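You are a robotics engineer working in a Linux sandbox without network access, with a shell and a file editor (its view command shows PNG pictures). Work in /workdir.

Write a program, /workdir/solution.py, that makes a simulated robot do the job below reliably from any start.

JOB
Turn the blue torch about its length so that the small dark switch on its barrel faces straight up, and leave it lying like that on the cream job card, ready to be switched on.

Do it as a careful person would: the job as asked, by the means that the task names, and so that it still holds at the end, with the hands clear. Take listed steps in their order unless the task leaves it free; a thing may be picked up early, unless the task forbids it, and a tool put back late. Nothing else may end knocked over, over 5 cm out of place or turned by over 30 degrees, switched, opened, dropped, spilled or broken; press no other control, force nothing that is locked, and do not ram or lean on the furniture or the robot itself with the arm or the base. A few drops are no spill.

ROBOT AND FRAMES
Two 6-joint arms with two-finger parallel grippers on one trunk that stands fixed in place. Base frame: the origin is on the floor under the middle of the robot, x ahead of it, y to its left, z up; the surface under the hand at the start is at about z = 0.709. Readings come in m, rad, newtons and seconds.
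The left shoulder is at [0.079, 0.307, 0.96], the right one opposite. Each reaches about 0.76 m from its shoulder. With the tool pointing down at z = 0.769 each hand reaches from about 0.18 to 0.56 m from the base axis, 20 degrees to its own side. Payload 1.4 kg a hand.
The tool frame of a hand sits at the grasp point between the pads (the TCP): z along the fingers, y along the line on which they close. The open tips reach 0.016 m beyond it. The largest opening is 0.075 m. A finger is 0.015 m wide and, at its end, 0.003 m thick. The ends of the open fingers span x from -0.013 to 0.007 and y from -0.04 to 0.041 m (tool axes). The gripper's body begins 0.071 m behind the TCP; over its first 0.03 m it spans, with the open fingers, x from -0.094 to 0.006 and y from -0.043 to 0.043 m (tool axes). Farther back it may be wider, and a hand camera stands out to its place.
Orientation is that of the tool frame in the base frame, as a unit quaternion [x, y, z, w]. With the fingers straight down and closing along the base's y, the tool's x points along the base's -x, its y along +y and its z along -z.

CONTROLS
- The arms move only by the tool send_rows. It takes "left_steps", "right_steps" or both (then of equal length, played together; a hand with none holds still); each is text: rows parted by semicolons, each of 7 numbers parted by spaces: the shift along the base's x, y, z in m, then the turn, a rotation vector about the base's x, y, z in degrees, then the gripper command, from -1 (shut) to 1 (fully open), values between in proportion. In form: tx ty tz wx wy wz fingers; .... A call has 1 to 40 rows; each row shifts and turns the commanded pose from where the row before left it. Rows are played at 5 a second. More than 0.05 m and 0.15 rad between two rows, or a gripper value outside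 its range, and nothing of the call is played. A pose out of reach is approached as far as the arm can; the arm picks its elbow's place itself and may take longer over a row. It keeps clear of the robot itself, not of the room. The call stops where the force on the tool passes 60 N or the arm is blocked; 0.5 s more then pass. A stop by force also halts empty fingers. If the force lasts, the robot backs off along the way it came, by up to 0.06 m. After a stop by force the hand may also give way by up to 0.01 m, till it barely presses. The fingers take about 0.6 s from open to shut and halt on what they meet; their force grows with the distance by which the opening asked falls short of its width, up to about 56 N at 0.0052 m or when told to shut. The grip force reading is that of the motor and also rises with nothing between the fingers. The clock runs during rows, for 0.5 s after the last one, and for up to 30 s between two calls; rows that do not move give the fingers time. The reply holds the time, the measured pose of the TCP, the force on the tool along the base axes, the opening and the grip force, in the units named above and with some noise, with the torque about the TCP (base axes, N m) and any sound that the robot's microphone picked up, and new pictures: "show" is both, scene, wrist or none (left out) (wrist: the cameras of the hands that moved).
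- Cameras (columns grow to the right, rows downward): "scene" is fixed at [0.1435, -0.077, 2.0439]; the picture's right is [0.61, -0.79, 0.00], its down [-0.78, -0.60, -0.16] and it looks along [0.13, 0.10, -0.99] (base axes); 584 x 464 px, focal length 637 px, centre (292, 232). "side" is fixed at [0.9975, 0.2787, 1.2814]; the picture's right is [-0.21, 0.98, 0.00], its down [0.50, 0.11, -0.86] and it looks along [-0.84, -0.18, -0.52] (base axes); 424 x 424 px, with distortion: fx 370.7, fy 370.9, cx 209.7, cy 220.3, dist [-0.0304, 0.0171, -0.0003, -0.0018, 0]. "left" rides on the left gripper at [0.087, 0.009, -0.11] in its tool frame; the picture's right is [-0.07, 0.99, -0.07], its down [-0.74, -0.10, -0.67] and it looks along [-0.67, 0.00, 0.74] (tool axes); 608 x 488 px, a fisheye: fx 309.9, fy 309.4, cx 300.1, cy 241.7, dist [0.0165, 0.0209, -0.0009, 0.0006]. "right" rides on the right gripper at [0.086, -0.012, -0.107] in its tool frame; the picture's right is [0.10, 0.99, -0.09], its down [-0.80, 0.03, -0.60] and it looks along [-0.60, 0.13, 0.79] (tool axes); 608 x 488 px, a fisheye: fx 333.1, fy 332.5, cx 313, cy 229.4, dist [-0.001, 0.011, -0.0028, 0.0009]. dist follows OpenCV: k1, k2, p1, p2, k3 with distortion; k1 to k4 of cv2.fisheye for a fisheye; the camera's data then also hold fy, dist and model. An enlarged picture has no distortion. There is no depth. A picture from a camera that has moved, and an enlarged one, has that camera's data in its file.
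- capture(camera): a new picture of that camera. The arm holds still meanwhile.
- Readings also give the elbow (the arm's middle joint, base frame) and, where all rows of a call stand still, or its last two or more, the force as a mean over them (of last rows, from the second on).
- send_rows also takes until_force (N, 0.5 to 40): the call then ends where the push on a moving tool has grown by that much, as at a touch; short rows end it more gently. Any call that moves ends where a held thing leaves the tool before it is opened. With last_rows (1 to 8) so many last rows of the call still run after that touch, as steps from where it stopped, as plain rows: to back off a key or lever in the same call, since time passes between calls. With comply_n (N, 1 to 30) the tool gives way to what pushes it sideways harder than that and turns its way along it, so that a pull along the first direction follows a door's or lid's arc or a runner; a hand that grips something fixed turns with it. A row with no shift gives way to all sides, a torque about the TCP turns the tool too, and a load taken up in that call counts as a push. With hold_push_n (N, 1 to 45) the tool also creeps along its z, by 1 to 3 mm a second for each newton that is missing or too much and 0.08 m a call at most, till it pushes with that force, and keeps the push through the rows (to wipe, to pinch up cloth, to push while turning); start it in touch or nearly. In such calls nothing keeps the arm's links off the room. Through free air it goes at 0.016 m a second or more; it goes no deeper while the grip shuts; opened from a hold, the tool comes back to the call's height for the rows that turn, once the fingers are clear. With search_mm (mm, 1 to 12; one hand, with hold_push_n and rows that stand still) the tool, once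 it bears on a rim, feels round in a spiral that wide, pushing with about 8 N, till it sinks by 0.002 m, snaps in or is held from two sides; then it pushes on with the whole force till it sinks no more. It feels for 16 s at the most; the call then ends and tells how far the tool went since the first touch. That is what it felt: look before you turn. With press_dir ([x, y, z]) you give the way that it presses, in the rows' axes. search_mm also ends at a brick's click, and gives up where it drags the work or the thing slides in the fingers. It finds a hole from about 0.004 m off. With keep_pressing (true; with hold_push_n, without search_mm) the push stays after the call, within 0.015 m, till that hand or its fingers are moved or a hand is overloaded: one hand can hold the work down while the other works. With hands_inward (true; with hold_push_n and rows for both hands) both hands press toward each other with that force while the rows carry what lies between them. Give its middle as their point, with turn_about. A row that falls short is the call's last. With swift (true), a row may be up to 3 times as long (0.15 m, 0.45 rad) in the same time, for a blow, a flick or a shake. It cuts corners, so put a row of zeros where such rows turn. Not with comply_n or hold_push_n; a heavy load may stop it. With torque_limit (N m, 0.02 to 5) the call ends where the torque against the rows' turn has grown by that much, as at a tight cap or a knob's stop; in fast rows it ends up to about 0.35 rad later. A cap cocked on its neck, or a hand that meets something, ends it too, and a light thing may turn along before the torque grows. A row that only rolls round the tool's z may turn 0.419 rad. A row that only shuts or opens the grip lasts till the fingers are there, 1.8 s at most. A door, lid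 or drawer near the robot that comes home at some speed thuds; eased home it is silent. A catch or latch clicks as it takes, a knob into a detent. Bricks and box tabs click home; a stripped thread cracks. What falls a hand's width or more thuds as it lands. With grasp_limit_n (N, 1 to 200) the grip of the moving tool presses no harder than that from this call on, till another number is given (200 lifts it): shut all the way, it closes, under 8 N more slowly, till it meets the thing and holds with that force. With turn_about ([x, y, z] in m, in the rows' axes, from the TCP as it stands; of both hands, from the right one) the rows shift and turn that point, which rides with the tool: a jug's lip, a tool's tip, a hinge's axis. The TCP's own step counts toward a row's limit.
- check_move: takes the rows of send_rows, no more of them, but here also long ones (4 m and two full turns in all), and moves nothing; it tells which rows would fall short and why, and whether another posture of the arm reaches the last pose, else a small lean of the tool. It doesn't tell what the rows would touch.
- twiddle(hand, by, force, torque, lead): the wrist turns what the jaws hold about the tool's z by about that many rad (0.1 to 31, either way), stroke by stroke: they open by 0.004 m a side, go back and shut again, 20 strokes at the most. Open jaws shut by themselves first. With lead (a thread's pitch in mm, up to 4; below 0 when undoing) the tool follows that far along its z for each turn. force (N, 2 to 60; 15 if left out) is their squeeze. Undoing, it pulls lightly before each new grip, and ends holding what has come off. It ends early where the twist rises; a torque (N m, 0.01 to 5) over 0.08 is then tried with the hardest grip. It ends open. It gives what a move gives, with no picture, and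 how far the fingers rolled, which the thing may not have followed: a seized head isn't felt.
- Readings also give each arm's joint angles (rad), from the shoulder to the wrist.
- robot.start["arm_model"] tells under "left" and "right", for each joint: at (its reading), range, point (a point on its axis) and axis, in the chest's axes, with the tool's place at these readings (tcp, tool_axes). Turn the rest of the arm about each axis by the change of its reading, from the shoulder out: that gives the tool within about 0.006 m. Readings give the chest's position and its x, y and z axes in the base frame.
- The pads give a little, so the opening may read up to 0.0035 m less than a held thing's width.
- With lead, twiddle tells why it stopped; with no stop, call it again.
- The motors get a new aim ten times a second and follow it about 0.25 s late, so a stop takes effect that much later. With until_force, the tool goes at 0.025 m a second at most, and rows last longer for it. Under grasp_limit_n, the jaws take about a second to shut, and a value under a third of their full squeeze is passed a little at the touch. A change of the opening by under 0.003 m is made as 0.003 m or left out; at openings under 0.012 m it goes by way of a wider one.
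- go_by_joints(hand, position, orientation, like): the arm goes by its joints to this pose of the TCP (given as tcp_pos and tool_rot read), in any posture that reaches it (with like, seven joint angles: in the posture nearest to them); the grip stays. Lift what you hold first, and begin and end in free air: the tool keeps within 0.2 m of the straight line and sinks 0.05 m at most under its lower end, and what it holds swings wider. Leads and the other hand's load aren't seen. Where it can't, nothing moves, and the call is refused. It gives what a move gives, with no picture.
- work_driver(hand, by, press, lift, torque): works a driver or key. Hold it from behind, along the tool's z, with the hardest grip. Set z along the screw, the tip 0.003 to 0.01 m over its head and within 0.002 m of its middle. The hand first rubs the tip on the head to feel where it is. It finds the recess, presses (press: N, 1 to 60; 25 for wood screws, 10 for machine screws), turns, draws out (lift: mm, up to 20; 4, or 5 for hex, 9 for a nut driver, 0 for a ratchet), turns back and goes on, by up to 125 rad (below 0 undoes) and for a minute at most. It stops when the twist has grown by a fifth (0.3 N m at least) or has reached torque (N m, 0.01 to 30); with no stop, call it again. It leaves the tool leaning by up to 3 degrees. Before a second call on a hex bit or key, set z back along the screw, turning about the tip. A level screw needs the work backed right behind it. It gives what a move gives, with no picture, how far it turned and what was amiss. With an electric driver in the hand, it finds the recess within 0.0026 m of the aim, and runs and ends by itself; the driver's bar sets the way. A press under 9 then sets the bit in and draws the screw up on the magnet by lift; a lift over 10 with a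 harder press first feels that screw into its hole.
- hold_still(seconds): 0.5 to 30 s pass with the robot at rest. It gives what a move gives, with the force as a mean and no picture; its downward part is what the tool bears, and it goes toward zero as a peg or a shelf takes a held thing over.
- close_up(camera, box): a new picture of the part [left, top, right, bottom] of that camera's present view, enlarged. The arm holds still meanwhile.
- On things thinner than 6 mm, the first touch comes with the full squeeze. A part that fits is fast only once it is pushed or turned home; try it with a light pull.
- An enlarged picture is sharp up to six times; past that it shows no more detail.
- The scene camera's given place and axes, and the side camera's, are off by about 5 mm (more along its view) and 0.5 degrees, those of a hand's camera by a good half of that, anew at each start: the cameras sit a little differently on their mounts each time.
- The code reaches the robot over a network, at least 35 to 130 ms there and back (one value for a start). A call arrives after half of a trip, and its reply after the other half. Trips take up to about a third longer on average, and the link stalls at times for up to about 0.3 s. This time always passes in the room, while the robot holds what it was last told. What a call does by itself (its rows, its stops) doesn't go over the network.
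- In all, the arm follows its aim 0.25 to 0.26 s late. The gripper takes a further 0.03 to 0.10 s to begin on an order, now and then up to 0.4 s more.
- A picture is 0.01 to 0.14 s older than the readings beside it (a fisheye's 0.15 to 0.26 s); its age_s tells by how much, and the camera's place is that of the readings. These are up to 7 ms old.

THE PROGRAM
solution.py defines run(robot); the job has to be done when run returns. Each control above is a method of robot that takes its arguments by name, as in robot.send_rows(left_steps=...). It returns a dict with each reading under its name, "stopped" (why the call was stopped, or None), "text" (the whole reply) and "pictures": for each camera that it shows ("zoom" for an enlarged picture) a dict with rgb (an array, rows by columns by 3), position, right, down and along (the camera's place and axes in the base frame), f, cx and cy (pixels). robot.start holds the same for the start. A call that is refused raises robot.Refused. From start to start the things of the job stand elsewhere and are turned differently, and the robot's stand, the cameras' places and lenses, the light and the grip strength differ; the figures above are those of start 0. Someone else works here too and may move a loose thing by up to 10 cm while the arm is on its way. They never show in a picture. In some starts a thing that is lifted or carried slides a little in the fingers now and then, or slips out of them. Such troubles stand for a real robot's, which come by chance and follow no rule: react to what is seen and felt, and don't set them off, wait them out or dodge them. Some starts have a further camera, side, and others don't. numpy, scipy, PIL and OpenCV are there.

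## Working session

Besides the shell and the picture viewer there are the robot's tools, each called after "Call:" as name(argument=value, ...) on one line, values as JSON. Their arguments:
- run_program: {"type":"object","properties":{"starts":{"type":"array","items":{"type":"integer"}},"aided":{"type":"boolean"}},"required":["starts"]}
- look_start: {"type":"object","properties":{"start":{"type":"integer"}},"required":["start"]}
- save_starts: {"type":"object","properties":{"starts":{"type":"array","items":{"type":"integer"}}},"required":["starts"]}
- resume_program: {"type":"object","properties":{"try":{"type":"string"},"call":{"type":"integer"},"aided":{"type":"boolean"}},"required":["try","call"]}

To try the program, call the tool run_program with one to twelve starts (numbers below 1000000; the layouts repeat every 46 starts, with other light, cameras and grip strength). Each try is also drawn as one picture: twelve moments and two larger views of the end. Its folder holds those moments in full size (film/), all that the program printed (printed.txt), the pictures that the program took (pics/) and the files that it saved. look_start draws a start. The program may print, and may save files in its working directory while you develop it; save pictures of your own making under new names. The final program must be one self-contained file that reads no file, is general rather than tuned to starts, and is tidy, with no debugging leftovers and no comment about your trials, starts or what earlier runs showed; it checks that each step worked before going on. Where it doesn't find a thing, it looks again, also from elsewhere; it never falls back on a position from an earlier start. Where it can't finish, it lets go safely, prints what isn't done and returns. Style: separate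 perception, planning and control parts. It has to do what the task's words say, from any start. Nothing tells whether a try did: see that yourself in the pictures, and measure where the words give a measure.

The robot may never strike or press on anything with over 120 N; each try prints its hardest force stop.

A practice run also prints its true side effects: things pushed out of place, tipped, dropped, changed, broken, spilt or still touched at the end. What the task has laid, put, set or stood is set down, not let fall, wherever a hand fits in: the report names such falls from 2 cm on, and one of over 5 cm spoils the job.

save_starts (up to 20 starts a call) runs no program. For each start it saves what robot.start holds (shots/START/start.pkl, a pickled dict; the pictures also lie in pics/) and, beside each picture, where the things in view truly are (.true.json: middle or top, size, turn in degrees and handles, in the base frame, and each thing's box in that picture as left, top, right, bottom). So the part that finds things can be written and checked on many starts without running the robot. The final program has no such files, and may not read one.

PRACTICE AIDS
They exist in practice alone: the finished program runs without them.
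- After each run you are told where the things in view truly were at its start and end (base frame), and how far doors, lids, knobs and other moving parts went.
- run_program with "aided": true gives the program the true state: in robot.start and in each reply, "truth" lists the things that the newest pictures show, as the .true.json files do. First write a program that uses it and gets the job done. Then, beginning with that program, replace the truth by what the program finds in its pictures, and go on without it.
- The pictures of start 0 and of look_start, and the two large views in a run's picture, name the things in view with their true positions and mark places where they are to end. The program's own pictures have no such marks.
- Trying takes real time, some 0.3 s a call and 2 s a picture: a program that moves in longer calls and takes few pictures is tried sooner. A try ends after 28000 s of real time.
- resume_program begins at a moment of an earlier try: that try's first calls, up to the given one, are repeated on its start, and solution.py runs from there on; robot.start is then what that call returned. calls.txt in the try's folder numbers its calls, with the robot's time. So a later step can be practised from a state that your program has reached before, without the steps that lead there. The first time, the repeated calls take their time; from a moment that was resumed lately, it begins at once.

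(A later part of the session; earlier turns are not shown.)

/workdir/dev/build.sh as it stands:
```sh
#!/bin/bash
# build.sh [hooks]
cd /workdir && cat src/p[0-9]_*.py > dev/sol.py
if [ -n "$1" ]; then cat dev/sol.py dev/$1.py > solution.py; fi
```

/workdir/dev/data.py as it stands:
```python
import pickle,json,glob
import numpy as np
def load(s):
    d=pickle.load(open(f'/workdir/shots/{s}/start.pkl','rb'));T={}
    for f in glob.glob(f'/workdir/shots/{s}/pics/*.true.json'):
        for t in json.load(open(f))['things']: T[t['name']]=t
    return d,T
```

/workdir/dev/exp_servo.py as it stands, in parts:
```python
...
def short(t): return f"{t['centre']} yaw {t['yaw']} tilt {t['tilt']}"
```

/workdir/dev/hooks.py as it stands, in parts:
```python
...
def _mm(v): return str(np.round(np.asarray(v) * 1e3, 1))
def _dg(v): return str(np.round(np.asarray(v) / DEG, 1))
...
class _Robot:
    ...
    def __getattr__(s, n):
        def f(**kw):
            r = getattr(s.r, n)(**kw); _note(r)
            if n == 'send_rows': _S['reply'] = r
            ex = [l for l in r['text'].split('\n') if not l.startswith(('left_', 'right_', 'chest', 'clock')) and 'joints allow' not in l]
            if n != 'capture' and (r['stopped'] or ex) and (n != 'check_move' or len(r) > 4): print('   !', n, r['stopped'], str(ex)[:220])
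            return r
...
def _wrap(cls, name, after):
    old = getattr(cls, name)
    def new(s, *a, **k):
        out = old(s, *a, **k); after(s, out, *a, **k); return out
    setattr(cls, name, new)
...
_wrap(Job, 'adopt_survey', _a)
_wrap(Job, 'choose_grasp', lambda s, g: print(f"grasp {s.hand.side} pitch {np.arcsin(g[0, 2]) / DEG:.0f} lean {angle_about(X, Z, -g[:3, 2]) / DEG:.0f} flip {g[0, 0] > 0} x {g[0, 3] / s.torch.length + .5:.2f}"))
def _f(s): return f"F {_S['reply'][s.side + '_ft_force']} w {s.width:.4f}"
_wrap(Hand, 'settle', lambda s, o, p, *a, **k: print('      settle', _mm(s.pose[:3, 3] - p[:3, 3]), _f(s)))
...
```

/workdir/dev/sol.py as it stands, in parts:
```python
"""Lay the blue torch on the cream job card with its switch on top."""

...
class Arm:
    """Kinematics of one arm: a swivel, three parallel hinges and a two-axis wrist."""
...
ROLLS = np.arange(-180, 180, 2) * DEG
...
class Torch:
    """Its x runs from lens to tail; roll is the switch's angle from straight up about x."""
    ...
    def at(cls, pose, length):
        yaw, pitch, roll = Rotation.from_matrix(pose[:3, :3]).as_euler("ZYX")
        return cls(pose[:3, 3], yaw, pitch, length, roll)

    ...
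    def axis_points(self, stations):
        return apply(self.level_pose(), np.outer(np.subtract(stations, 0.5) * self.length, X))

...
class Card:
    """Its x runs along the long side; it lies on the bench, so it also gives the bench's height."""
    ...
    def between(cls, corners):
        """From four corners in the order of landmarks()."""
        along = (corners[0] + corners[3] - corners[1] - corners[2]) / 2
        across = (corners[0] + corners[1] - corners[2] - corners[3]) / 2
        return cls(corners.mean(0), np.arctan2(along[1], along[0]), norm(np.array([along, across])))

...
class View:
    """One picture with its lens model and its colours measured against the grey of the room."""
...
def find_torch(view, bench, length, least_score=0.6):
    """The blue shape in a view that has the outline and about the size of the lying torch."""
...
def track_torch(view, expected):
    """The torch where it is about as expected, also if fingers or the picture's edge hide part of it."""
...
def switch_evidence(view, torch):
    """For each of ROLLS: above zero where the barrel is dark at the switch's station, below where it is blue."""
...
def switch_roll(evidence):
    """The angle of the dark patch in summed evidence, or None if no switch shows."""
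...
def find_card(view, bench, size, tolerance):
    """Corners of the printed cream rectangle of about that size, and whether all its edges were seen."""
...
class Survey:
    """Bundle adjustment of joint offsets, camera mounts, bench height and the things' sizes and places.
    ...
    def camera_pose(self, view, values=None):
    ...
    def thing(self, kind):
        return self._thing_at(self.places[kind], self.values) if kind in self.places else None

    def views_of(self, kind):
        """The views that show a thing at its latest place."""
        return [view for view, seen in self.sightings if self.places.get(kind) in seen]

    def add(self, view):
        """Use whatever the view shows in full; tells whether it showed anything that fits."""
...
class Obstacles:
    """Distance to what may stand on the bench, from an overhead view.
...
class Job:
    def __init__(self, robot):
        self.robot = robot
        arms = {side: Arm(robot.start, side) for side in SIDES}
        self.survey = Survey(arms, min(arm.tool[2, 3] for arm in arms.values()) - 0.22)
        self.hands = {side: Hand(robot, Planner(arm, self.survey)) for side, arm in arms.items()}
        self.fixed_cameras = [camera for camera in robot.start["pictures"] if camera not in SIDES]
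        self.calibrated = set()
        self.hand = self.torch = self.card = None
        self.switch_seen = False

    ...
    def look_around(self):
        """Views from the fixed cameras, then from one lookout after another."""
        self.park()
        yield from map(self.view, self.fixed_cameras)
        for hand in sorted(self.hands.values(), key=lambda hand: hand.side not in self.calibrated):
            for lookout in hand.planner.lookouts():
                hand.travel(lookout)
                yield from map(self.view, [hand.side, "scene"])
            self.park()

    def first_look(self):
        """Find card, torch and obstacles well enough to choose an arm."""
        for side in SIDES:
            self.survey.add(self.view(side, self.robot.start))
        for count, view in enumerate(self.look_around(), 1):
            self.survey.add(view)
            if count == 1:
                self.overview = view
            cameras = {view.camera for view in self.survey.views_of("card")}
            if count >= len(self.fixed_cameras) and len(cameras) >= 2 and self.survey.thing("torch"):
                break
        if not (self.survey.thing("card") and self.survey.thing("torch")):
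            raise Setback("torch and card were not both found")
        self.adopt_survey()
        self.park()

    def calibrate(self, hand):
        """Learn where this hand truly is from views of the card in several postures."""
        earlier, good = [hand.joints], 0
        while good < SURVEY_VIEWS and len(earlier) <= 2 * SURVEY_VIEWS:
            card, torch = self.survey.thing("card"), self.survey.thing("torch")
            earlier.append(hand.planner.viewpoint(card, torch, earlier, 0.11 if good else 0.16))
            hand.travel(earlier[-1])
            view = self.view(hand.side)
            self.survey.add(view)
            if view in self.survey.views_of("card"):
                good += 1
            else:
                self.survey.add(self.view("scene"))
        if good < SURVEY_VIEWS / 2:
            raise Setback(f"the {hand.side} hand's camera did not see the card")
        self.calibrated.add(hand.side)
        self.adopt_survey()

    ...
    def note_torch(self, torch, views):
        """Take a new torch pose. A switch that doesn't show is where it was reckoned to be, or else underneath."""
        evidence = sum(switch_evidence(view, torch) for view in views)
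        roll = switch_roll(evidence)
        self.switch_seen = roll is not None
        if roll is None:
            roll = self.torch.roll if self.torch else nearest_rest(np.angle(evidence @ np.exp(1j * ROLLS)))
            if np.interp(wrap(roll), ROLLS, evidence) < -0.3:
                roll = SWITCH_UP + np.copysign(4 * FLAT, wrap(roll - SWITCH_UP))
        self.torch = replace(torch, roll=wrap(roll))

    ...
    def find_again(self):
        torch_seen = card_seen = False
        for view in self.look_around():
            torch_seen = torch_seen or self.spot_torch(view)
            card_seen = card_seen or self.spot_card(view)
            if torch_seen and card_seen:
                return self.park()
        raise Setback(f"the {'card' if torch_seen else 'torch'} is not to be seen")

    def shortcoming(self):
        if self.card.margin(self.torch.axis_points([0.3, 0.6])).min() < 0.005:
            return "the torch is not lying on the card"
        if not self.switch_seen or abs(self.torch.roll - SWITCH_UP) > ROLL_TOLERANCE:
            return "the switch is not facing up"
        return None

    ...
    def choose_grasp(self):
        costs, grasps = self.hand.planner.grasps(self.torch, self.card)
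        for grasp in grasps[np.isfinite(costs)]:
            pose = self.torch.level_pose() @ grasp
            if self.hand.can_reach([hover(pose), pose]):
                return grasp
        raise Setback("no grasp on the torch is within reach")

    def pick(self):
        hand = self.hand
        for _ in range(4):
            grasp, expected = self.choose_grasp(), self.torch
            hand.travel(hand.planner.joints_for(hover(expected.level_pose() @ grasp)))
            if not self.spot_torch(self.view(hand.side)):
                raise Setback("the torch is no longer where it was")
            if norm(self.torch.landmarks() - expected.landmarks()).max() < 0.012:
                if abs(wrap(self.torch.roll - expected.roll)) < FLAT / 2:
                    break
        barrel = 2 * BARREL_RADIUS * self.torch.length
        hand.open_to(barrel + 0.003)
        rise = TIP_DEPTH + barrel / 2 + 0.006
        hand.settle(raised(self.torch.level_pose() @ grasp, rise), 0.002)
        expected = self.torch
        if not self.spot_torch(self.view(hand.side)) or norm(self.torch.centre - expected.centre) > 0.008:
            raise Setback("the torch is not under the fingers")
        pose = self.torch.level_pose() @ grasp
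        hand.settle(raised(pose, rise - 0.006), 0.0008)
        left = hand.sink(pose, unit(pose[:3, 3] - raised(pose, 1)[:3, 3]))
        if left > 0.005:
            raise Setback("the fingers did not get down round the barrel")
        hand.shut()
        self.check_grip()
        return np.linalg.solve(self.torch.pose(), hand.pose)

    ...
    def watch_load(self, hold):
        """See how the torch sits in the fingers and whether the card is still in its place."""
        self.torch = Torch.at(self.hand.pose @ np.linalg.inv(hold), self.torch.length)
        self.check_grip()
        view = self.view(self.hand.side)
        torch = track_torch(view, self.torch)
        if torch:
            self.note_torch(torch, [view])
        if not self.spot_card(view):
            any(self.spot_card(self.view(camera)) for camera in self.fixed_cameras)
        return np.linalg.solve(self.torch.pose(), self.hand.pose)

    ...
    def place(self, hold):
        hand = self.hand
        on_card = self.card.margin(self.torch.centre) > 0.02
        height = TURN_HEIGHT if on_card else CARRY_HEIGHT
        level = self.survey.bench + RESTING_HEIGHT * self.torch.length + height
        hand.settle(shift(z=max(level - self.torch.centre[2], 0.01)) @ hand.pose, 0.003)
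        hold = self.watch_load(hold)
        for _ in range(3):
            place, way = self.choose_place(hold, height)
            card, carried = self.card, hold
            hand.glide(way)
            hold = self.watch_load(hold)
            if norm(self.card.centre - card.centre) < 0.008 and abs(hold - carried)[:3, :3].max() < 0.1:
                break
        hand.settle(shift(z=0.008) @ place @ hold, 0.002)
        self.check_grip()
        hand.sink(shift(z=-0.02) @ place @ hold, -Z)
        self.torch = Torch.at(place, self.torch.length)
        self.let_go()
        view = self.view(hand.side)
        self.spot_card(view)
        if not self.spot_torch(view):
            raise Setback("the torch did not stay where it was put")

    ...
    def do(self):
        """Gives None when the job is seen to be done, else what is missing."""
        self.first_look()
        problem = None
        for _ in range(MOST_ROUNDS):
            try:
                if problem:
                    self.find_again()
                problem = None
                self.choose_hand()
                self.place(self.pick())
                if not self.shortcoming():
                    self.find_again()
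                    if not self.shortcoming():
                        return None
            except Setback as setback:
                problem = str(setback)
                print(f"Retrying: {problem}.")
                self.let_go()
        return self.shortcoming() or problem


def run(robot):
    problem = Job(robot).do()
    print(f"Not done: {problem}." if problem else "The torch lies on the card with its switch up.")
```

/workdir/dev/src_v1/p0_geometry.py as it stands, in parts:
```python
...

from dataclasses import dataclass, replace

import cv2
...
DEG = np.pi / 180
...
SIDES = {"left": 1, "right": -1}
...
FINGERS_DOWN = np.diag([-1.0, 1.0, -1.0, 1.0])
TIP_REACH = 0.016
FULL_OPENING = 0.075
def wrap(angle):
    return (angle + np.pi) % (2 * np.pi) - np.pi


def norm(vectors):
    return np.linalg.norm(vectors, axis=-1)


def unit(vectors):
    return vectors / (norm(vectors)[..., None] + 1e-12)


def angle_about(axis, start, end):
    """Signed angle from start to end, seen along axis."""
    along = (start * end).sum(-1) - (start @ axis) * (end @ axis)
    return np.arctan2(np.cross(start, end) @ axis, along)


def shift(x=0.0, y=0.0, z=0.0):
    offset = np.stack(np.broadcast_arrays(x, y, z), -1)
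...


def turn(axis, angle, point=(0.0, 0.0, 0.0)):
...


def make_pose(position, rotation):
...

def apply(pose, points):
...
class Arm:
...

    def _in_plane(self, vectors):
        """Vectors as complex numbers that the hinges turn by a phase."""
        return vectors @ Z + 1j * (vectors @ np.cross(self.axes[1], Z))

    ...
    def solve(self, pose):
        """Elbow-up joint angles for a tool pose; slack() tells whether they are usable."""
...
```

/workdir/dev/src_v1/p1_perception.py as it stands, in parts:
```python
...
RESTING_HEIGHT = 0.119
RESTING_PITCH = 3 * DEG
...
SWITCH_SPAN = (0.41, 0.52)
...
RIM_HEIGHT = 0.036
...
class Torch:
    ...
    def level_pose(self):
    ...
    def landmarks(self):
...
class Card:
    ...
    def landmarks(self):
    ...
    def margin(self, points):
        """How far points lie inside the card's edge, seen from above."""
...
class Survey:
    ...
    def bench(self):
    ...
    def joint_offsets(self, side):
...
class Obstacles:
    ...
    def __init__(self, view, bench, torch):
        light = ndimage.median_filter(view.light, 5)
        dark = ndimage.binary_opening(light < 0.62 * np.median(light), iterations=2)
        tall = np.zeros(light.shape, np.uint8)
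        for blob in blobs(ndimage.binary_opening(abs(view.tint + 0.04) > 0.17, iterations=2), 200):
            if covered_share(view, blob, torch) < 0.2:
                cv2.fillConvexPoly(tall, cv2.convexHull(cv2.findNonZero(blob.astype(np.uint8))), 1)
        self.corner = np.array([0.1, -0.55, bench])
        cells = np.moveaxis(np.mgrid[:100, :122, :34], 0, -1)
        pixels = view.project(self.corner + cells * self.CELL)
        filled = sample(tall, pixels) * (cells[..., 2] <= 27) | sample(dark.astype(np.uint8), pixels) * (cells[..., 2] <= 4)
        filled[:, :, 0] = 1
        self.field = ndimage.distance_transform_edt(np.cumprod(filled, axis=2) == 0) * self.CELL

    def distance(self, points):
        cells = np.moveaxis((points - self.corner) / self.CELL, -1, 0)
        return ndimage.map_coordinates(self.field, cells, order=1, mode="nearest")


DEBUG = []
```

```bash
cd /workdir/dev; python3 - <<'E'
import pickle,numpy as np
D=np.pi/180
f=lambda v,k=100:' '.join('%4d'%round(x*k) for x in v)
for r in (0,3,21):
    L=pickle.load(open(f'../runs/008_start{r}/log.pkl','rb'))
    for m in L['moves'][-7:-2]:
        print(r,m['by'][0][:7],'t %.1f'%m['clock'],'w %.4f'%m['width'],'ask %.4f'%m['opening'],'z %.4f'%(m['pose'][2,3]-L['values']['bench'][0]),'lag',f((m['aims'][-1]-m['q1'])/D),m['F'],m['torch']['centre'])
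E
```

```text
0 _follow t 77.5 w 0.0275 ask 0.0000 z 0.0311 lag   -7   23   18   35  -69    7 [1.2, 1.0, -0.4] [0.279, -0.182, 0.732]
0 _follow t 78.7 w 0.0275 ask 0.0000 z 0.0296 lag    6   98  -37  -34   -2  -10 [-2.5, -1.3, 3.8] [0.279, -0.182, 0.731]
0 _follow t 79.9 w 0.0275 ask 0.0000 z 0.0288 lag   16  158   -5 -166   19   17 [-4.7, -0.8, 8.6] [0.278, -0.182, 0.73]
0 open_to t 81.1 w 0.0355 ask 0.0355 z 0.0239 lag   27   54   -3  -49   20   16 [-2.7, -0.9, 2.8] [0.278, -0.183, 0.73]
0 _follow t 83.5 w 0.0355 ask 0.0355 z 0.1032 lag    6  -27  -83   47  -26   -4 [-0.4, 0.3, -1.4] [0.278, -0.183, 0.73]
3 _follow t 66.5 w 0.0292 ask 0.0000 z 0.0314 lag   22   43    8  -48   65   29 [0.4, 0.2, 0.9] [0.295, -0.074, 0.72]
3 _follow t 67.7 w 0.0290 ask 0.0000 z 0.0286 lag  -10   74  -30 -127    7  -15 [-0.9, -2.8, 2.2] [0.296, -0.074, 0.718]
3 _follow t 68.8 w 0.0290 ask 0.0000 z 0.0281 lag  -10  178    7 -192  -23  -61 [-2.3, -2.6, 7.4] [0.296, -0.074, 0.718]
3 open_to t 70.2 w 0.0371 ask 0.0370 z 0.0286 lag  -10  186   11 -204  -23  -61 [0.0, 0.5, 0.5] [0.296, -0.074, 0.717]
3 _follow t 72.5 w 0.0371 ask 0.0370 z 0.1073 lag   -2  -58  -40   22    4  -32 [0.7, -0.1, -2.3] [0.296, -0.074, 0.717]
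21 _follow t 70.0 w 0.0305 ask 0.0000 z 0.0308 lag   19   32   -7  -23    3   23 [-0.1, 0.0, 0.0] [0.307, -0.071, 0.804]
21 _follow t 71.2 w 0.0305 ask 0.0000 z 0.0287 lag   -7   65    7  -70  -17    1 [0.1, -0.9, 1.8] [0.307, -0.071, 0.802]
21 _follow t 72.4 w 0.0305 ask 0.0000 z 0.0284 lag   -7  108   44 -117   -6  -19 [0.0, -0.7, 3.8] [0.308, -0.073, 0.802]
21 open_to t 74.1 w 0.0385 ask 0.0385 z 0.0288 lag   -5  120   33 -117   -6  -17 [-0.4, 0.2, 0.2] [0.308, -0.072, 0.801]
21 _follow t 76.5 w 0.0385 ask 0.0385 z 0.1091 lag   33  -63  -82   51   38   13 [1.9, -0.8, -2.1] [0.308, -0.072, 0.801]
```

```bash
cd /workdir; python3 - <<'E'
p='/workdir/src/p0_geometry.py';s=open(p).read()
s=s.replace('''    def _in_plane(self, vectors):''','''    def jacobian(self, joints):
        """How the tool's position changes with each joint."""
        return (self.pose(joints + 1e-4 * np.eye(6)) - self.pose(joints))[:, :3, 3].T / 1e-4

    def _in_plane(self, vectors):''')
s=s.replace("from dataclasses import dataclass, replace\n","from collections import Counter\nfrom dataclasses import dataclass, replace\n")
open(p,'w').write(s)

p='/workdir/src/p1_perception.py';s=open(p).read()
s=s.replace('''                cv2.fillConvexPoly(tall, cv2.convexHull(cv2.findNonZero(blob.astype(np.uint8))), 1)
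''','''                cv2.fillConvexPoly(tall, cv2.convexHull(cv2.findNonZero(blob.astype(np.uint8))), 1)
            else:
                dark &= ~ndimage.binary_dilation(ndimage.binary_fill_holes(blob), iterations=3)
''')
s=s.replace('''        return ndimage.map_coordinates(self.field, cells, order=1, mode="nearest")
''','''        return ndimage.map_coordinates(self.field, cells, order=1, mode="nearest")

    def elbow_room(self, points):
        """Level distance from points on the bench to the nearest tray or taller thing, up to a few centimetres."""
        above = points * [1, 1, 0] + (self.corner[2] + 2 * RIM_HEIGHT) * Z
        return np.sqrt(np.maximum(self.distance(above) ** 2 - RIM_HEIGHT ** 2, 0))
''').replace("elbow_room","free_radius")
open(p,'w').write(s)
E
cat > src/p2_planning.py <<'E'
# ======================================================================
# Planning
# ======================================================================

# The torch rests on one of ten flats, and the switch sits over the edge between two of them.
# The topmost place where the switch stays without a hand on the torch is half a flat from the vertical.
FLAT = 36 * DEG
SWITCH_UP = FLAT / 2
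MOST_LEAN = 27 * DEG
CARRY_HEIGHT = RIM_HEIGHT + 0.006
TURN_HEIGHT = 0.014

# Balls that cover the hand above its fingers, in the tool frame: (x, y, z, radius). The first is the camera.
HAND_BALLS = np.array([
    (0.09, 0, -0.125, 0.02), (0.04, 0, -0.13, 0.012), (-0.044, 0, -0.165, 0.055), (-0.044, 0, -0.24, 0.045),
    (-0.09, 0.04, -0.08, 0.02), (-0.09, -0.04, -0.08, 0.02), (-0.005, 0.04, -0.08, 0.018),
    (-0.005, -0.04, -0.08, 0.018), (-0.04, 0, -0.04, 0.02)])
OPEN_TIPS = np.array([(0, 0.04, TIP_REACH), (0, -0.04, TIP_REACH)])


@dataclass(frozen=True)
class Part:
    """Where to hold the torch. Station and radius are in torch lengths; depths are of the fingertips past its axis."""
    station: float
    radius: float
    depth: float
    least_depth: float


WAIST = Part(0.46, 0.092, 0.0105, 0.003)
TAIL = Part(SWITCH_SPAN[1] + 0.1, 0.092, 0.0105, 0.003)
HEAD = Part(0.17, 0.132, 0.009, -0.005)


@dataclass
class Grasp:
    """pose is the hand's, in the torch's level frame."""
    part: Part
    lean: float
    depth: float
    pose: np.ndarray
    cost: float


def hinge(shortfall):
    return np.maximum(shortfall, 0)


def nearest_rest(roll):
    return SWITCH_UP + np.round((roll - SWITCH_UP) / FLAT) * FLAT


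def grid(*choices):
    return [column.ravel() for column in np.meshgrid(*choices, indexing="ij")]


def line(start, end, stride):
    """Poses at most stride metres and 3 * stride rad apart on the straight way to end, without start."""
    rotation = Rotation.from_matrix(end[:3, :3] @ start[:3, :3].T).as_rotvec()
    stretch = end[:3, 3] - start[:3, 3]
    share = np.linspace(0, 1, int(max(norm(stretch), norm(rotation) / 3) / stride) + 2)[1:]
    poses = turn(unit(rotation), share * norm(rotation)) @ start
    poses[:, :3, 3] = start[:3, 3] + np.outer(share, stretch)
    return poses


def upward(pose):
    """The way up in the plane of a hand's fingers."""
    across = pose[..., :3, 1]
    return unit(Z - across * across[..., 2:])


def raised(pose, height):
    return shift(*np.moveaxis(upward(pose) * height, -1, 0)) @ pose


def hover(pose):
    """Where the hand's camera sees the whole torch that the hand holds at pose."""
    return raised(pose, 0.055) @ shift(z=-0.025)


class Planner:
    """Chooses poses for one arm. Poses are true ones; joint angles are as the arm reads them."""

    def __init__(self, arm, survey):
        self.arm, self.survey = arm, survey
        self.sign = SIDES[arm.side]
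        self.obstacles = None
        self.random = np.random.default_rng(0)

    def joints_for(self, pose):
        return self.arm.solve(pose) - self.survey.joint_offsets(self.arm.side)

    def pose_at(self, joints):
        return self.arm.pose(joints + self.survey.joint_offsets(self.arm.side))

    def slack(self, pose):
        joints = self.arm.solve(pose)
        return np.minimum(self.arm.slack(joints - self.survey.joint_offsets(self.arm.side)),
                          self.arm.slack(joints) + 0.15)

    def room(self, pose):
        """Least distance of the hand from the bench and the robot itself."""
        centres = apply(pose, HAND_BALLS[:, :3])
        x, y, z = np.moveaxis(centres, -1, 0)
        base = self.arm.points[0]
        beam = np.maximum(x - base[0] - 0.095, z - self.arm.points[1, 2] + 0.095)
        shoulder = np.hypot(x - base[0], y - base[1]) - 0.07
        return (np.min([z - self.survey.bench, beam, shoulder, x - base[0]], axis=0) - HAND_BALLS[:, 3]).min(-1)

    def clearance(self, pose):
        """Least distance of the hand from what may stand on the bench."""
        return (self.obstacles.distance(apply(pose, HAND_BALLS[:, :3])) - HAND_BALLS[:, 3]).min(-1)

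    def free_air(self, pose):
        """Least distance of hand and open fingers from anything, wherever on the bench the torch may lie."""
        tips = apply(pose, OPEN_TIPS)
        under_tips = np.minimum(self.obstacles.distance(tips), tips[..., 2] - self.survey.bench - 0.06)
        return np.min([self.room(pose), self.clearance(pose), under_tips.min(-1)], axis=0)

    def effort(self, pose):
        """Cost of working at a pose and above it; infinite where the arm can't."""
        slack = np.min([self.slack(stop) for stop in (pose, hover(pose), shift(z=CARRY_HEIGHT) @ pose)], axis=0)
        room = np.minimum(self.room(pose), self.room(hover(pose)))
        cost = 6 * hinge(0.25 - slack) + 120 * hinge(0.015 - self.clearance(pose)) + 100 * hinge(0.025 - room)
        return np.where((slack > 0.015) & (room > 0.006), cost, np.inf)

    def route(self, start, end):
        """Joint waypoints on a short curve to end that keeps clear of things."""
        if self.obstacles is None:
            return [end]
        bulges = self.random.normal(size=(200, 6)) * np.outer(np.linspace(0, 1, 200), [0.1, 0.4, 0.4, 0.4, 0.1, 0])
        share = np.linspace(0, 1, 25)[:, None, None]
        joints = start + share * (end - start) + 4 * share * (1 - share) * bulges
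        danger = 300 * hinge(0.045 - self.free_air(self.pose_at(joints))) + 100 * hinge(0.03 - self.arm.slack(joints))
        costs = (norm(np.diff(joints, axis=0)) * (1 + danger[1:] ** 2)).sum(0)
        return joints[1:, costs.argmin()]

    def _about_base(self, radius, bearing, height, pitch, lean=0.0, spin=0.0):
        base = shift(*self.arm.points[0, :2]) @ turn(Z, bearing) @ shift(radius, 0, height)
        return base @ turn(Y, -pitch) @ turn(X, lean) @ turn(Z, spin) @ FINGERS_DOWN

    def lookouts(self):
        """High postures near the shoulder from which the hand's camera sweeps the bench; the first is for parking."""
        radius, bearing, rise, pitch = np.transpose([
            (0.21, 23, 0.04, 0), (0.3, -25, 0.1, 30), (0.25, -35, 0.06, 8), (0.26, -65, 0.08, 15)])
        height = self.arm.points[1, 2] + rise
        return self.arm.solve(self._about_base(radius, self.sign * bearing * DEG, height, pitch * DEG))

    def viewpoint(self, card, torch, earlier, least_height):
        """Joint angles, unlike the earlier ones, at which the hand's camera sees the card and if it can the torch."""
        toward = angle_about(Z, X, card.centre - self.arm.points[0])
        low = [0.2, toward - 0.6, self.survey.bench + least_height, -0.2, -0.55, -1.5]
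        high = [0.6, toward + 0.6, self.survey.bench + 0.32, 1.0, 0.55, 1.5]
        poses = self._about_base(*self.random.uniform(low, high, (20000, 6)).T)
        outward = self.sign * poses[:, 1, 3]
        safe = (self.slack(poses) > 0.12) & (self.free_air(poses) > 0.04) & (outward > -0.12) & (outward < 0.38)
        poses = np.concatenate([poses[safe], self.pose_at(self.lookouts())])
        joints = self.joints_for(poses)
        novelty = np.min([norm(joints - other) for other in earlier], axis=0)
        framing = 12 * np.minimum(self._view_margin(poses, card.landmarks()), least_height)
        framing += 0.5 * (self._view_margin(poses, torch.landmarks()) > 0.12)
        return joints[np.argmax(np.minimum(novelty, 1.5) + framing - 4 * norm(poses[:, :3, 3] - card.centre))]

    @staticmethod
    def _view_margin(poses, points):
        """Least angle by which points stay inside the hand camera's picture and clear of the gripper."""
        x, y, z = np.moveaxis(unit(apply(np.linalg.inv(poses), points) - HAND_BALLS[0, :3]), -1, 0)
        down, aside = np.arctan2(-x, z), abs(np.arcsin(y))
        past_gripper = np.maximum(0.6 - down, aside - 0.75 * down + 0.1)
        return np.min([down + 0.02, 0.8 - aside, past_gripper], axis=0).min(-1)

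    def lies_open(self, torch, card):
        """Whether no tray's wall can be in the fingers' way."""
        return card.margin(torch.centre) > 0.02 or self.obstacles.free_radius(torch.centre) > 0.04

    def grasps(self, torch, card, failures):
        """Grasps from which the torch can be put down again, best first.

        Leaning by half a flat at taking and the other way at putting down rolls the torch on by one flat.
        Beside a wall only upright fingers fit round the barrel, and only leaning ones get at the head.
        """
        if self.lies_open(torch, card):
            barrel_costs, head_costs = (0, 0.3), (14, 14)
        else:
            barrel_costs, head_costs = (0, 22), (26, 14)
        flip, pitch = grid([0, np.pi], np.arange(-10, 56, 4) * DEG)
        grasps = []
        for lean in (0, -FLAT / 2, FLAT / 2):
            switch_at_finger = abs(np.cos(torch.roll - lean)) < np.sin(42 * DEG)
            for part, part_costs in ((TAIL if switch_at_finger else WAIST, barrel_costs), (HEAD, head_costs)):
                depth = part.depth - 0.01 * abs(lean)
                poses = (shift((part.station - 0.5) * torch.length) @ turn(X, lean) @ turn(Z, flip) @ turn(Y, -pitch)
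                         @ FINGERS_DOWN @ shift(z=depth / np.cos(pitch) - TIP_REACH))
                costs = self.effort(torch.level_pose() @ poses) + flip / 2 + abs(pitch - 18 * DEG)
                costs += part_costs[lean != 0] + 5 * failures[part, lean]
                for pose, cost in zip(poses[np.isfinite(costs)], costs[np.isfinite(costs)]):
                    onward_costs, _ = self.placements(turn(X, -torch.roll) @ pose, torch, card)
                    if len(onward_costs):
                        grasps.append(Grasp(part, lean, depth, pose, cost + onward_costs[0]))
        return sorted(grasps, key=lambda grasp: grasp.cost)

    def placements(self, hold, torch, card):
        """Costs and poses of the torch put down, best first. hold is the hand's pose in the torch's frame.

        Where this arm can't reach the card, the best place is between the arms, for the other to go on from.
        """
        upright = -angle_about(X, Z, -hold[:3, 2])
        rests = nearest_rest(upright) + FLAT * np.array([-1, 0, 1])
        along, aside = grid(np.array([-0.22, -0.15, -0.09, -0.04, 0.05]) * torch.length, [0, -0.02, 0.02])
        roll, swing = grid(rests[abs(rests - upright) < MOST_LEAN], np.arange(-90, 91, 10) * DEG)
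        heading = turn(Z, torch.yaw + swing)
        on_card = shift(*card.centre) @ heading @ shift(along, aside)[:, None]
        between_arms = shift(*grid([0.35, 0.5], [-0.08, -0.02]), card.centre[2])[:, None] @ heading
        poses = (np.concatenate([on_card, between_arms]) @ shift(z=RESTING_HEIGHT * torch.length)
                 @ turn(Y, RESTING_PITCH) @ turn(X, roll))
        spine = apply(poses, np.outer(np.array([0.08, 0.24, 0.5, 0.97]) - 0.5, X) * torch.length)
        costs = self.effort(poses @ hold) + 0.3 * abs(swing) + 25 * norm((poses[..., :3, 3] - card.centre)[..., :2])
        costs += np.minimum(hinge(0.012 - card.margin(spine)) @ [10, 150, 900, 100], 40)
        costs += 300 * hinge(0.025 - self.obstacles.free_radius(spine)).sum(-1)
        costs += 12 * abs(wrap(roll - SWITCH_UP)) / FLAT
        costs, poses = costs[np.isfinite(costs)], poses[np.isfinite(costs)]
        return np.sort(costs), poses[np.argsort(costs)]


E
cat > src/p3_control.py <<'E'
# ======================================================================
# Control
# ======================================================================

GRIP_FORCE = 40
JOINT_FRICTION = np.array([0.1, 0.65, 0.4, 0.2, 0.25, 0.15]) * DEG
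FRICTION_ONSET = 0.6 * DEG
TRIM_GAIN = 0.6
MOST_TRIM = 3.5 * DEG
CREEP_STEP = 0.004


class Setback(Exception):
    """A step did not work; the job looks again and retries."""


class Hand:
    """Moves one arm.

    Its soft joints stop short of their aim. So each is aimed ahead in the way it is heading,
    and a trim takes up what the tool still misses its goal by.
    """

    def __init__(self, robot, planner):
        self.robot, self.planner = robot, planner
        self.arm, self.side = planner.arm, planner.arm.side
        self.opening = FULL_OPENING
        self._read(robot.start)
        self._aim_where_it_is()

    @property
    def pose(self):
        return self.planner.pose_at(self.joints)

    @property
    def miss(self):
        return (self.planner.pose_at(self.goal) - self.pose)[:3, 3]

    def _read(self, reply):
        rotation = Rotation.from_quat(reply[f"{self.side}_tool_rot"])
        self.joints = self.arm.solve(make_pose(reply[f"{self.side}_tcp_pos"], rotation))
        self.width = reply[f"{self.side}_grip_width"]

    def _aim_where_it_is(self):
        self.goal, self.aim = self.joints, self.arm.pose(self.joints)
        self.heading, self.trim = np.zeros(6), np.zeros(6)

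    def _rows(self, aims):
        aims = np.array([self.aim, *aims])
        rotations = Rotation.from_matrix(aims[:, :3, :3])
        turns = (rotations[1:] * rotations[:-1].inv()).as_rotvec(degrees=True)
        fingers = np.full(len(turns), 2 * self.opening / FULL_OPENING - 1)
        rows = np.column_stack([np.diff(aims[:, :3, 3], axis=0), turns, fingers])
        return {f"{self.side}_steps": "; ".join(" ".join(f"{value:.6f}" for value in row) for row in rows)}

    def _send(self, aims, **options):
        for first in range(0, len(aims), 40):
            batch = aims[first:first + 40]
            reply = self.robot.send_rows(**self._rows(batch), **options)
            self._read(reply)
            self.aim = batch[-1]
            if reply["stopped"] or "out of reach" in reply["text"]:
                self._aim_where_it_is()
                raise Setback(f"the {self.side} arm stopped: {reply['stopped'] or 'out of reach'}")

    def _follow(self, waypoints, pace, trim):
        """Ease through joint waypoints at about pace rad a row while the trim changes to the given one."""
        waypoints = np.vstack([self.goal, waypoints])
        distance = np.append(0, np.cumsum(abs(np.diff(waypoints, axis=0)).max(1) + 1e-6))
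        aims = [self.aim]
        for share in np.sin(np.linspace(0, np.pi / 2, int(distance[-1] / pace) + 3)[1:]) ** 2:
            joints = np.array([np.interp(share * distance[-1], distance, angles) for angles in waypoints.T])
            self.heading = np.clip(self.heading + (joints - self.goal) / FRICTION_ONSET, -1, 1)
            self.goal = joints
            ahead = JOINT_FRICTION * self.heading + self.trim + share * (trim - self.trim)
            aims.extend(line(aims[-1], self.arm.pose(np.clip(joints + ahead, *self.arm.limits.T)), 0.045))
        self.trim = trim
        self._send([*aims[1:], aims[-1]])

    def can_reach(self, poses):
        reply = self.robot.check_move(**self._rows(self.arm.pose(self.planner.joints_for(np.array(poses)))))
        return f"{self.side} hand would fall short" not in reply

    def travel(self, joints):
        self._follow(self.planner.route(self.goal, joints), 0.085, np.zeros(6))

    def glide(self, *poses):
        poses = np.array(poses)
        if self.planner.slack(poses).min() < -0.05:
            raise Setback(f"the {self.side} arm can't follow its path")
        trim = self.trim + TRIM_GAIN * np.linalg.pinv(self.arm.jacobian(self.goal)) @ self.miss
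        self._follow(self.planner.joints_for(poses), 0.04, np.clip(trim, -MOST_TRIM, MOST_TRIM))

    def settle(self, pose, tolerance):
        """Go to a pose till the miss along each of the tool's axes is within tolerance."""
        for _ in range(6):
            self.glide(pose)
            if (abs(self.miss @ pose[:3, :3]) < tolerance).all():
                return

    def creep(self, pose, direction):
        """Go to a pose along a direction in short steps; gives the distance left where something holds the hand up."""
        def left():
            return (pose - self.pose)[:3, 3] @ direction

        def strain():
            return (self.aim - self.arm.pose(self.joints + JOINT_FRICTION * self.heading))[:3, 3] @ direction

        reach = norm((pose[:3, 3] - self.arm.points[0])[:2])
        asked, strains = left(), [strain()]
        for _ in range(int(asked / CREEP_STEP) + 6):
            asked = max(asked - CREEP_STEP, 0)
            self.glide(shift(*(-asked * direction)) @ pose)
            held_up = left() - asked > 0.002 and strain() - np.median(strains) > 0.004 + 0.03 * reach ** 2
            if held_up or left() < 0.0015:
                break
            strains.append(strain())
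        return left()

    def open_to(self, opening):
        self.opening = min(opening, FULL_OPENING)
        self._send([self.aim] * 2)

    def shut(self):
        self.opening = 0.0
        self._send([self.aim] * 4, grasp_limit_n=GRIP_FORCE)


E
```

```text
(no output)
```

```bash
cd /workdir; cat > src/p4_job.py <<'E'
# ======================================================================
# The job
# ======================================================================

SURVEY_VIEWS = 6
MOST_ROUNDS = 24
ROLL_TOLERANCE = 12 * DEG


class Job:
    def __init__(self, robot):
        self.robot = robot
        arms = {side: Arm(robot.start, side) for side in SIDES}
        self.survey = Survey(arms, min(arm.tool[2, 3] for arm in arms.values()) - 0.22)
        self.hands = {side: Hand(robot, Planner(arm, self.survey)) for side, arm in arms.items()}
        self.fixed_cameras = [camera for camera in ("scene", "side") if camera in robot.start["pictures"]]
        self.calibrated = set()
        self.failed_grasps = Counter()
        self.hand = self.hands["right"]
        self.torch = self.card = self.overview = None
        self.switch_seen = self.laid_down = False

    # ---- looking

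    def view(self, camera, reply=None):
        picture = (reply or self.robot.capture(camera=camera))["pictures"][camera]
        view = View(camera, picture, self.hands[camera].joints if camera in SIDES else None)
        view.pose = self.survey.camera_pose(view)
        return view

    def park(self):
        for hand in self.hands.values():
            if abs(hand.joints - hand.planner.lookouts()[0]).max() > 0.1:
                hand.travel(hand.planner.lookouts()[0])

    def look_around(self):
        """Views from the fixed cameras, then from one lookout after another."""
        self.park()
        self.overview = self.view("scene")
        yield self.overview
        yield from map(self.view, self.fixed_cameras[1:])
        for hand in sorted(self.hands.values(), key=lambda hand: hand.side not in self.calibrated):
            for lookout in hand.planner.lookouts():
                hand.travel(lookout)
                yield from map(self.view, [hand.side, "scene"])
            self.park()

    def first_look(self):
        """Find card, torch and obstacles well enough to choose an arm."""
        for side in SIDES:
            self.survey.add(self.view(side, self.robot.start))
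        for count, view in enumerate(self.look_around(), 1):
            self.survey.add(view)
            cameras = {seen.camera for seen in self.survey.views_of("card")}
            if count >= len(self.fixed_cameras) and len(cameras) >= 2 and self.survey.thing("torch"):
                break
        if not (self.survey.thing("card") and self.survey.thing("torch")):
            raise Setback("torch and card were not both found")
        self.adopt_survey()
        self.park()

    def look_again(self):
        torch_seen = card_seen = False
        for view in self.look_around():
            torch_seen = torch_seen or self.spot_torch(view)
            card_seen = card_seen or self.spot_card(view)
            if torch_seen and card_seen:
                self.map_obstacles()
                self.park()
                return
        raise Setback(f"the {'card' if torch_seen else 'torch'} is not to be seen")

    def calibrate(self, hand):
        """Learn where this hand truly is from views of the card in several postures."""
        earlier, good = [hand.joints], 0
        while good < SURVEY_VIEWS and len(earlier) <= 2 * SURVEY_VIEWS:
            card, torch = self.survey.thing("card"), self.survey.thing("torch")
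            earlier.append(hand.planner.viewpoint(card, torch, earlier, 0.11 if good else 0.16))
            hand.travel(earlier[-1])
            view = self.view(hand.side)
            self.survey.add(view)
            if view in self.survey.views_of("card"):
                good += 1
            else:
                self.survey.add(self.view("scene"))
        if good < SURVEY_VIEWS / 2:
            raise Setback(f"the {hand.side} hand's camera did not see the card")
        self.calibrated.add(hand.side)
        if len(self.calibrated) == 1:
            self.adopt_survey()
        else:
            self.look_again()

    def adopt_survey(self):
        self.card = self.survey.thing("card")
        self.note_torch(self.survey.thing("torch"), self.survey.views_of("torch"))
        self.map_obstacles()

    def map_obstacles(self):
        self.overview.pose = self.survey.camera_pose(self.overview)
        obstacles = Obstacles(self.overview, self.survey.bench, self.torch)
        for hand in self.hands.values():
            hand.planner.obstacles = obstacles

    def note_torch(self, torch, views):
        """Take a new torch pose. A switch that doesn't show is where it was reckoned to be, or else underneath."""
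        evidence = sum(switch_evidence(view, torch) for view in views)
        roll = switch_roll(evidence)
        self.switch_seen = roll is not None
        if roll is None:
            roll = self.torch.roll if self.torch else nearest_rest(np.angle(evidence @ np.exp(1j * ROLLS)))
            if np.interp(wrap(roll), ROLLS, evidence) < -0.3:
                roll = SWITCH_UP + np.copysign(4 * FLAT, wrap(roll - SWITCH_UP))
        self.torch = replace(torch, roll=wrap(roll))

    def spot_torch(self, view):
        """Find the lying torch in a view; tells whether it was there."""
        torch = track_torch(view, self.torch) if view.camera in self.calibrated else None
        torch = torch or find_torch(view, self.survey.bench, self.survey.length)
        if torch:
            eye = view.pose[:3, 3]
            lowest = self.survey.bench + RESTING_HEIGHT * torch.length
            height = np.clip(torch.centre[2], lowest - 0.003, lowest + RIM_HEIGHT)
            centre = eye + (torch.centre - eye) * (height - eye[2]) / (torch.centre[2] - eye[2])
            self.note_torch(torch, [view])
            self.torch = replace(self.torch, centre=centre)
        return torch is not None

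    def spot_card(self, view):
        """Follow the card if a view shows it in full or beyond its last outline; tells whether it was there."""
        corners, whole = find_card(view, self.survey.bench, self.card.size, 0.08)
        if corners is None or norm(corners.mean(0) - self.card.centre) > 0.25:
            return False
        if whole or self.card.margin(corners).min() < -0.012:
            self.card = replace(Card.between(corners), size=self.card.size)
        return True

    def watch_load(self, hold):
        """See how the torch sits in the fingers and whether the card is still in its place."""
        self.torch = Torch.at(self.hand.pose @ np.linalg.inv(hold), self.torch.length)
        self.check_grip()
        view = self.view(self.hand.side)
        torch = track_torch(view, self.torch)
        if torch:
            self.note_torch(torch, [view])
        if not self.spot_card(view):
            any(self.spot_card(self.view(camera)) for camera in self.fixed_cameras)
        return np.linalg.solve(self.torch.pose(), self.hand.pose)

    def shortcoming(self):
        if not self.torch or self.card.margin(self.torch.axis_points([0.3, 0.6])).min() < 0.005:
            return "the torch is not lying on the card"
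        if not self.switch_seen or abs(self.torch.roll - SWITCH_UP) > ROLL_TOLERANCE:
            return "the switch is not facing up"
        return None

    # ---- handling

    def choose_hand(self):
        def cost(hand):
            grasps = hand.planner.grasps(self.torch, self.card, self.failed_grasps)
            if not grasps:
                return 1000 + norm(self.torch.centre - hand.arm.points[1])
            return grasps[0].cost + 2 * (hand.side not in self.calibrated)

        while True:
            hand = min(self.hands.values(), key=cost)
            if hand is not self.hand:
                self.park()
                self.hand = hand
            if hand.side in self.calibrated:
                return
            self.calibrate(hand)

    def choose_grasp(self):
        for grasp in self.hand.planner.grasps(self.torch, self.card, self.failed_grasps):
            pose = self.torch.level_pose() @ grasp.pose
            if self.hand.can_reach([hover(pose), pose]):
                return grasp
        raise Setback("no grasp on the torch is within reach")

    def choose_place(self, hold, height):
        _, places = self.hand.planner.placements(hold, self.torch, self.card)
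        for place in places[:60]:
            way = line(self.torch.pose(), shift(z=height) @ place, 0.03) @ hold
            if self.hand.planner.slack(way).min() > -0.02 and self.hand.can_reach([*way, place @ hold]):
                return place, way
        raise Setback("no place for the torch is within reach")

    def hover_over_torch(self):
        """Gives a grasp once the hand, from just above it, sees the torch lie as the grasp assumes."""
        for _ in range(4):
            grasp, expected = self.choose_grasp(), self.torch
            self.hand.travel(self.hand.planner.joints_for(hover(expected.level_pose() @ grasp.pose)))
            if not self.spot_torch(self.view(self.hand.side)):
                break
            if norm(self.torch.landmarks() - expected.landmarks()).max() < 0.012:
                if abs(wrap(self.torch.roll - expected.roll)) < FLAT / 2:
                    return grasp
        raise Setback("the torch is no longer where it was")

    def pick(self):
        """Gives the hand's pose in the frame of the torch that it now holds."""
        hand, grasp = self.hand, self.hover_over_torch()
        diameter = 2 * grasp.part.radius * self.torch.length
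        hand.open_to(diameter + (0.012 if hand.planner.lies_open(self.torch, self.card) else 0.003))
        clear = grasp.depth + diameter / 2
        hand.settle(raised(self.torch.level_pose() @ grasp.pose, clear + 0.012), (0.004, 0.002, 0.004))
        expected = self.torch
        if not self.spot_torch(self.view(hand.side)) or norm(self.torch.centre - expected.centre) > 0.01:
            raise Setback("the torch is not under the fingers")

        kind = (grasp.part, grasp.lean)
        aside = 0.0025 * (0, 1, -1)[self.failed_grasps[kind] % 3]
        pose = self.torch.level_pose() @ grasp.pose @ shift(y=aside)
        self.failed_grasps[kind] += 1
        hand.settle(raised(pose, clear + 0.002), (0.004, 0.0008, 0.004))
        if grasp.depth - hand.creep(pose, -upward(pose)) < grasp.part.least_depth:
            raise Setback("the fingers did not get down round the torch")
        hand.shut()
        if not 0.85 < hand.width / diameter < 1.05:
            self.unclasp()
            raise Setback("the fingers did not close on the torch")
        self.failed_grasps[kind] -= 1
        return np.linalg.solve(self.torch.pose(), hand.pose)

    def holding(self):
        return self.hand.opening == 0 and self.hand.width > 0.1 * self.torch.length

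    def check_grip(self):
        if not self.holding():
            raise Setback("the torch has left the fingers")

    def place(self, hold):
        hand = self.hand
        height = TURN_HEIGHT if self.card.margin(self.torch.centre) > 0.02 else CARRY_HEIGHT
        level = self.survey.bench + RESTING_HEIGHT * self.torch.length + height
        hand.settle(shift(z=np.clip(level - self.torch.centre[2], 0.01, height)) @ hand.pose, 0.003)
        hold = self.watch_load(hold)
        for _ in range(3):
            place, way = self.choose_place(hold, height)
            card, carried = self.card, hold
            hand.glide(*way)
            hold = self.watch_load(hold)
            if norm(self.card.centre - card.centre) < 0.008 and abs(hold - carried)[:3, :3].max() < 0.1:
                break
        hand.settle(shift(z=0.01) @ place @ hold, 0.003)
        self.check_grip()
        if hand.creep(shift(z=-0.03) @ place @ hold, -Z) < 0.002:
            raise Setback("the torch did not come down on the card")
        self.torch = Torch.at(place, self.torch.length)
        self.laid_down = True
        self.unclasp()
        self.withdraw()
        view = self.view(hand.side)
        self.spot_card(view)
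        if not self.spot_torch(view):
            raise Setback("the torch did not stay where it was put")

    def unclasp(self):
        self.hand.open_to(self.hand.width + 0.012)

    def withdraw(self):
        """Set down what the hand still holds, and lift it clear with open fingers."""
        hand = self.hand
        if self.holding():
            hand.creep(shift(z=self.survey.bench - hand.pose[2, 3]) @ hand.pose, -Z)
            self.unclasp()
        if hand.opening < FULL_OPENING:
            hand.glide(*hand.planner.way_up(hand.pose))
            hand.open_to(FULL_OPENING)

    def do(self):
        """Gives None when the job is seen to be done, else what is missing."""
        in_view = False
        for _ in range(MOST_ROUNDS):
            try:
                if not self.torch:
                    self.first_look()
                elif not in_view:
                    self.withdraw()
                    self.look_again()
                    if self.laid_down and not self.shortcoming():
                        return None
                self.choose_hand()
                self.place(self.pick())
                in_view = self.shortcoming() is not None
            except (Setback, self.robot.Refused) as setback:
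                print(f"Trying again: {setback}.")
                in_view = False
        with suppress(Setback, self.robot.Refused):
            self.withdraw()
            self.park()
        return self.shortcoming() or "the result could not be checked"


def run(robot):
    problem = Job(robot).do()
    print(f"Not done: {problem}." if problem else "The torch lies on the card with its switch up.")
E
python3 - <<'E'
p='/workdir/src/p0_geometry.py';s=open(p).read()
s=s.replace("from dataclasses import","from contextlib import suppress\nfrom dataclasses import")
open(p,'w').write(s)
p='/workdir/src/p2_planning.py';s=open(p).read()
s=s.replace('''    def _about_base(''','''    def way_up(self, pose):
        """Poses that take the fingers off the torch, drawn back toward the shoulder where the arm is too short."""
        inward = unit((self.arm.points[0] - pose[:3, 3]) * [1, 1, 0])
        pulls = shift(*np.outer(inward, np.arange(0, 0.04, 0.004)))
        options = pulls @ np.array([raised(pose, 0.03), hover(pose)])[:, None]
        return options[[0, 1], np.minimum(self.slack(options), 0).argmax(1)]

    def _about_base(''')
open(p,'w').write(s)
p='/workdir/dev/hooks.py';s=open(p).read()
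a=s.index("_wrap(Job, 'choose_grasp'");b=s.index("def _f(s)")
s=s[:a]+'''_wrap(Job, 'choose_grasp', lambda s, g: print(f"grasp {s.hand.side} pitch {np.arcsin(g.pose[0, 2]) / DEG:.0f} lean {g.lean / DEG:.0f} flip {g.pose[0, 0] > 0} at {g.part.station:.2f} cost {g.cost:.1f} open {s.hand.planner.lies_open(s.torch, s.card)}"))
_wrap(Job, 'watch_load', lambda s, h, h0: print('      hold', _mm(h[:3, 3] - h0[:3, 3]), 'aside %.1f' % ((np.linalg.inv(h) @ [h[0, 3], 0, 0, 1])[1] * 1e3), 'turn', _dg(Rotation.from_matrix(h[:3, :3] @ h0[:3, :3].T).as_rotvec())))
'''+s[b:]
s=s.replace("'sink'","'creep'").replace("      sink","      creep")
s=s.replace("if n != 'capture' and (r['stopped'] or ex) and (n != 'check_move' or len(r) > 4)","if n != 'capture' and (r['stopped'] or ex) and ex != ['every row is in reach']")
open(p,'w').write(s)
E
cd dev; ./build.sh hooks; cat > t_plan.py <<'E'
import sys,time
from sol import *
from data import load
O=[]
for s in range(36):
    d,T=load(s);t=T['torch'];c=T['job card']
    arms={h:Arm(d,h) for h in SIDES};sv=Survey(arms,c['centre'][2]);L=t['size'][0]/1.012
    card=Card(np.array(c['centre']),c['yaw']*DEG,np.array(c['size'][:2]))
    to=Torch(np.array(t['centre'])-[0,0,.002],(t['yaw']+180)*DEG,3*DEG,L,(18-t['tilt'])*DEG)
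    t0=time.time();ob=Obstacles(View('scene',d['pictures']['scene']),card.centre[2],to);line_=f'{s:2d}'
    H=(ob.field==0).sum(2)-1;im=cv2.applyColorMap(np.uint8(np.sqrt(H/27)*255),cv2.COLORMAP_VIRIDIS);im=cv2.resize(im,None,fx=2,fy=2,interpolation=0)
    px=lambda P:np.int32((P-ob.corner)[:,1::-1]/ob.CELL*2)
    cv2.polylines(im,[px(card.landmarks())],True,(255,255,255));cv2.polylines(im,[px(to.landmarks())],True,(255,255,255),2)
    B=[]
    for h in SIDES:
        P=Planner(arms[h],sv);P.obstacles=ob;gs=P.grasps(to,card,Counter())
        if gs:B.append((gs[0].cost,h,P,gs[0]))
    if not B: print(s,'none');continue
    _,h,P,G_=min(B);g=G_.pose;hold=turn(X,-to.roll)@g;pc,ps=P.placements(hold,to,card);e=Torch.at(ps[0],L);G=to.level_pose()@g;H_=ps[0]@hold
    cv2.polylines(im,[px(e.landmarks())],True,(0,0,255) if h=='right' else (0,255,0),1)
    a,b=P.lookouts()[0],P.joints_for(hover(G));R=P.route(a,b);fa=P.free_air(P.pose_at(R)).min();f0=P.free_air(P.pose_at(np.linspace(a,b,25))).min()
    line_+=f" {h[0]} {G_.cost:4.1f} @{G_.part.station:.2f} p{np.arcsin(g[0,2])/DEG:3.0f}{'f' if g[0,0]>0 else ' '} l{G_.lean/DEG:3.0f} sw{wrap(e.yaw-to.yaw)/DEG:3.0f} m{np.round(card.margin(e.axis_points([.24,.97])).min()*1e3):3.0f} o{norm((e.centre-card.centre)[:2])*1e3:2.0f} sl{P.slack(G):.2f} {P.slack(H_):.2f} cl{P.clearance(G)*1e3:3.0f}{P.clearance(H_)*1e3:3.0f} {'open' if P.lies_open(to,card) else ''} air {f0*1e3:.0f} {fa*1e3:.0f} t{time.time()-t0:.0f}"
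    print(line_);im=im[::-1,::-1].copy();cv2.putText(im,str(s),(3,14),0,.5,(255,255,255));O.append(im)
cv2.imwrite('c.png',np.vstack([np.hstack(O[i:i+6]) for i in range(0,36,6)]))
E
python3 t_plan.py
```

```text
Traceback (most recent call last):
  File "/workdir/dev/t_plan.py", line 16, in <module>
    P=Planner(arms[h],sv);P.obstacles=ob;gs=P.grasps(to,card,Counter())
                                            ~~~~~~~~^^^^^^^^^^^^^^^^^^^
  File "/workdir/dev/sol.py", line 852, in grasps
    if self.lies_open(torch, card):
       ~~~~~~~~~~~~~~^^^^^^^^^^^^^
  File "/workdir/dev/sol.py", line 844, in lies_open
    return card.margin(torch.centre) > 0.02 or self.obstacles.free_radius(torch.centre) > 0.04
                                               ~~~~~~~~~~~~~~~~~~~~~~~~~~^^^^^^^^^^^^^^
  File "/workdir/dev/sol.py", line 659, in free_radius
    return np.sqrt(np.maximum(self.distance(above) ** 2 - RIM_HEIGHT ** 2, 0))
                              ~~~~~~~~~~~~~^^^^^^^
  File "/workdir/dev/sol.py", line 654, in distance
    return ndimage.map_coordinates(self.field, cells, order=1, mode="nearest")
           ~~~~~~~~~~~~~~~~~~~~~~~^^^^^^^^^^^^^^^^^^^^^^^^^^^^^^^^^^^^^^^^^^^^
RuntimeError: input and output rank must be > 0
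```

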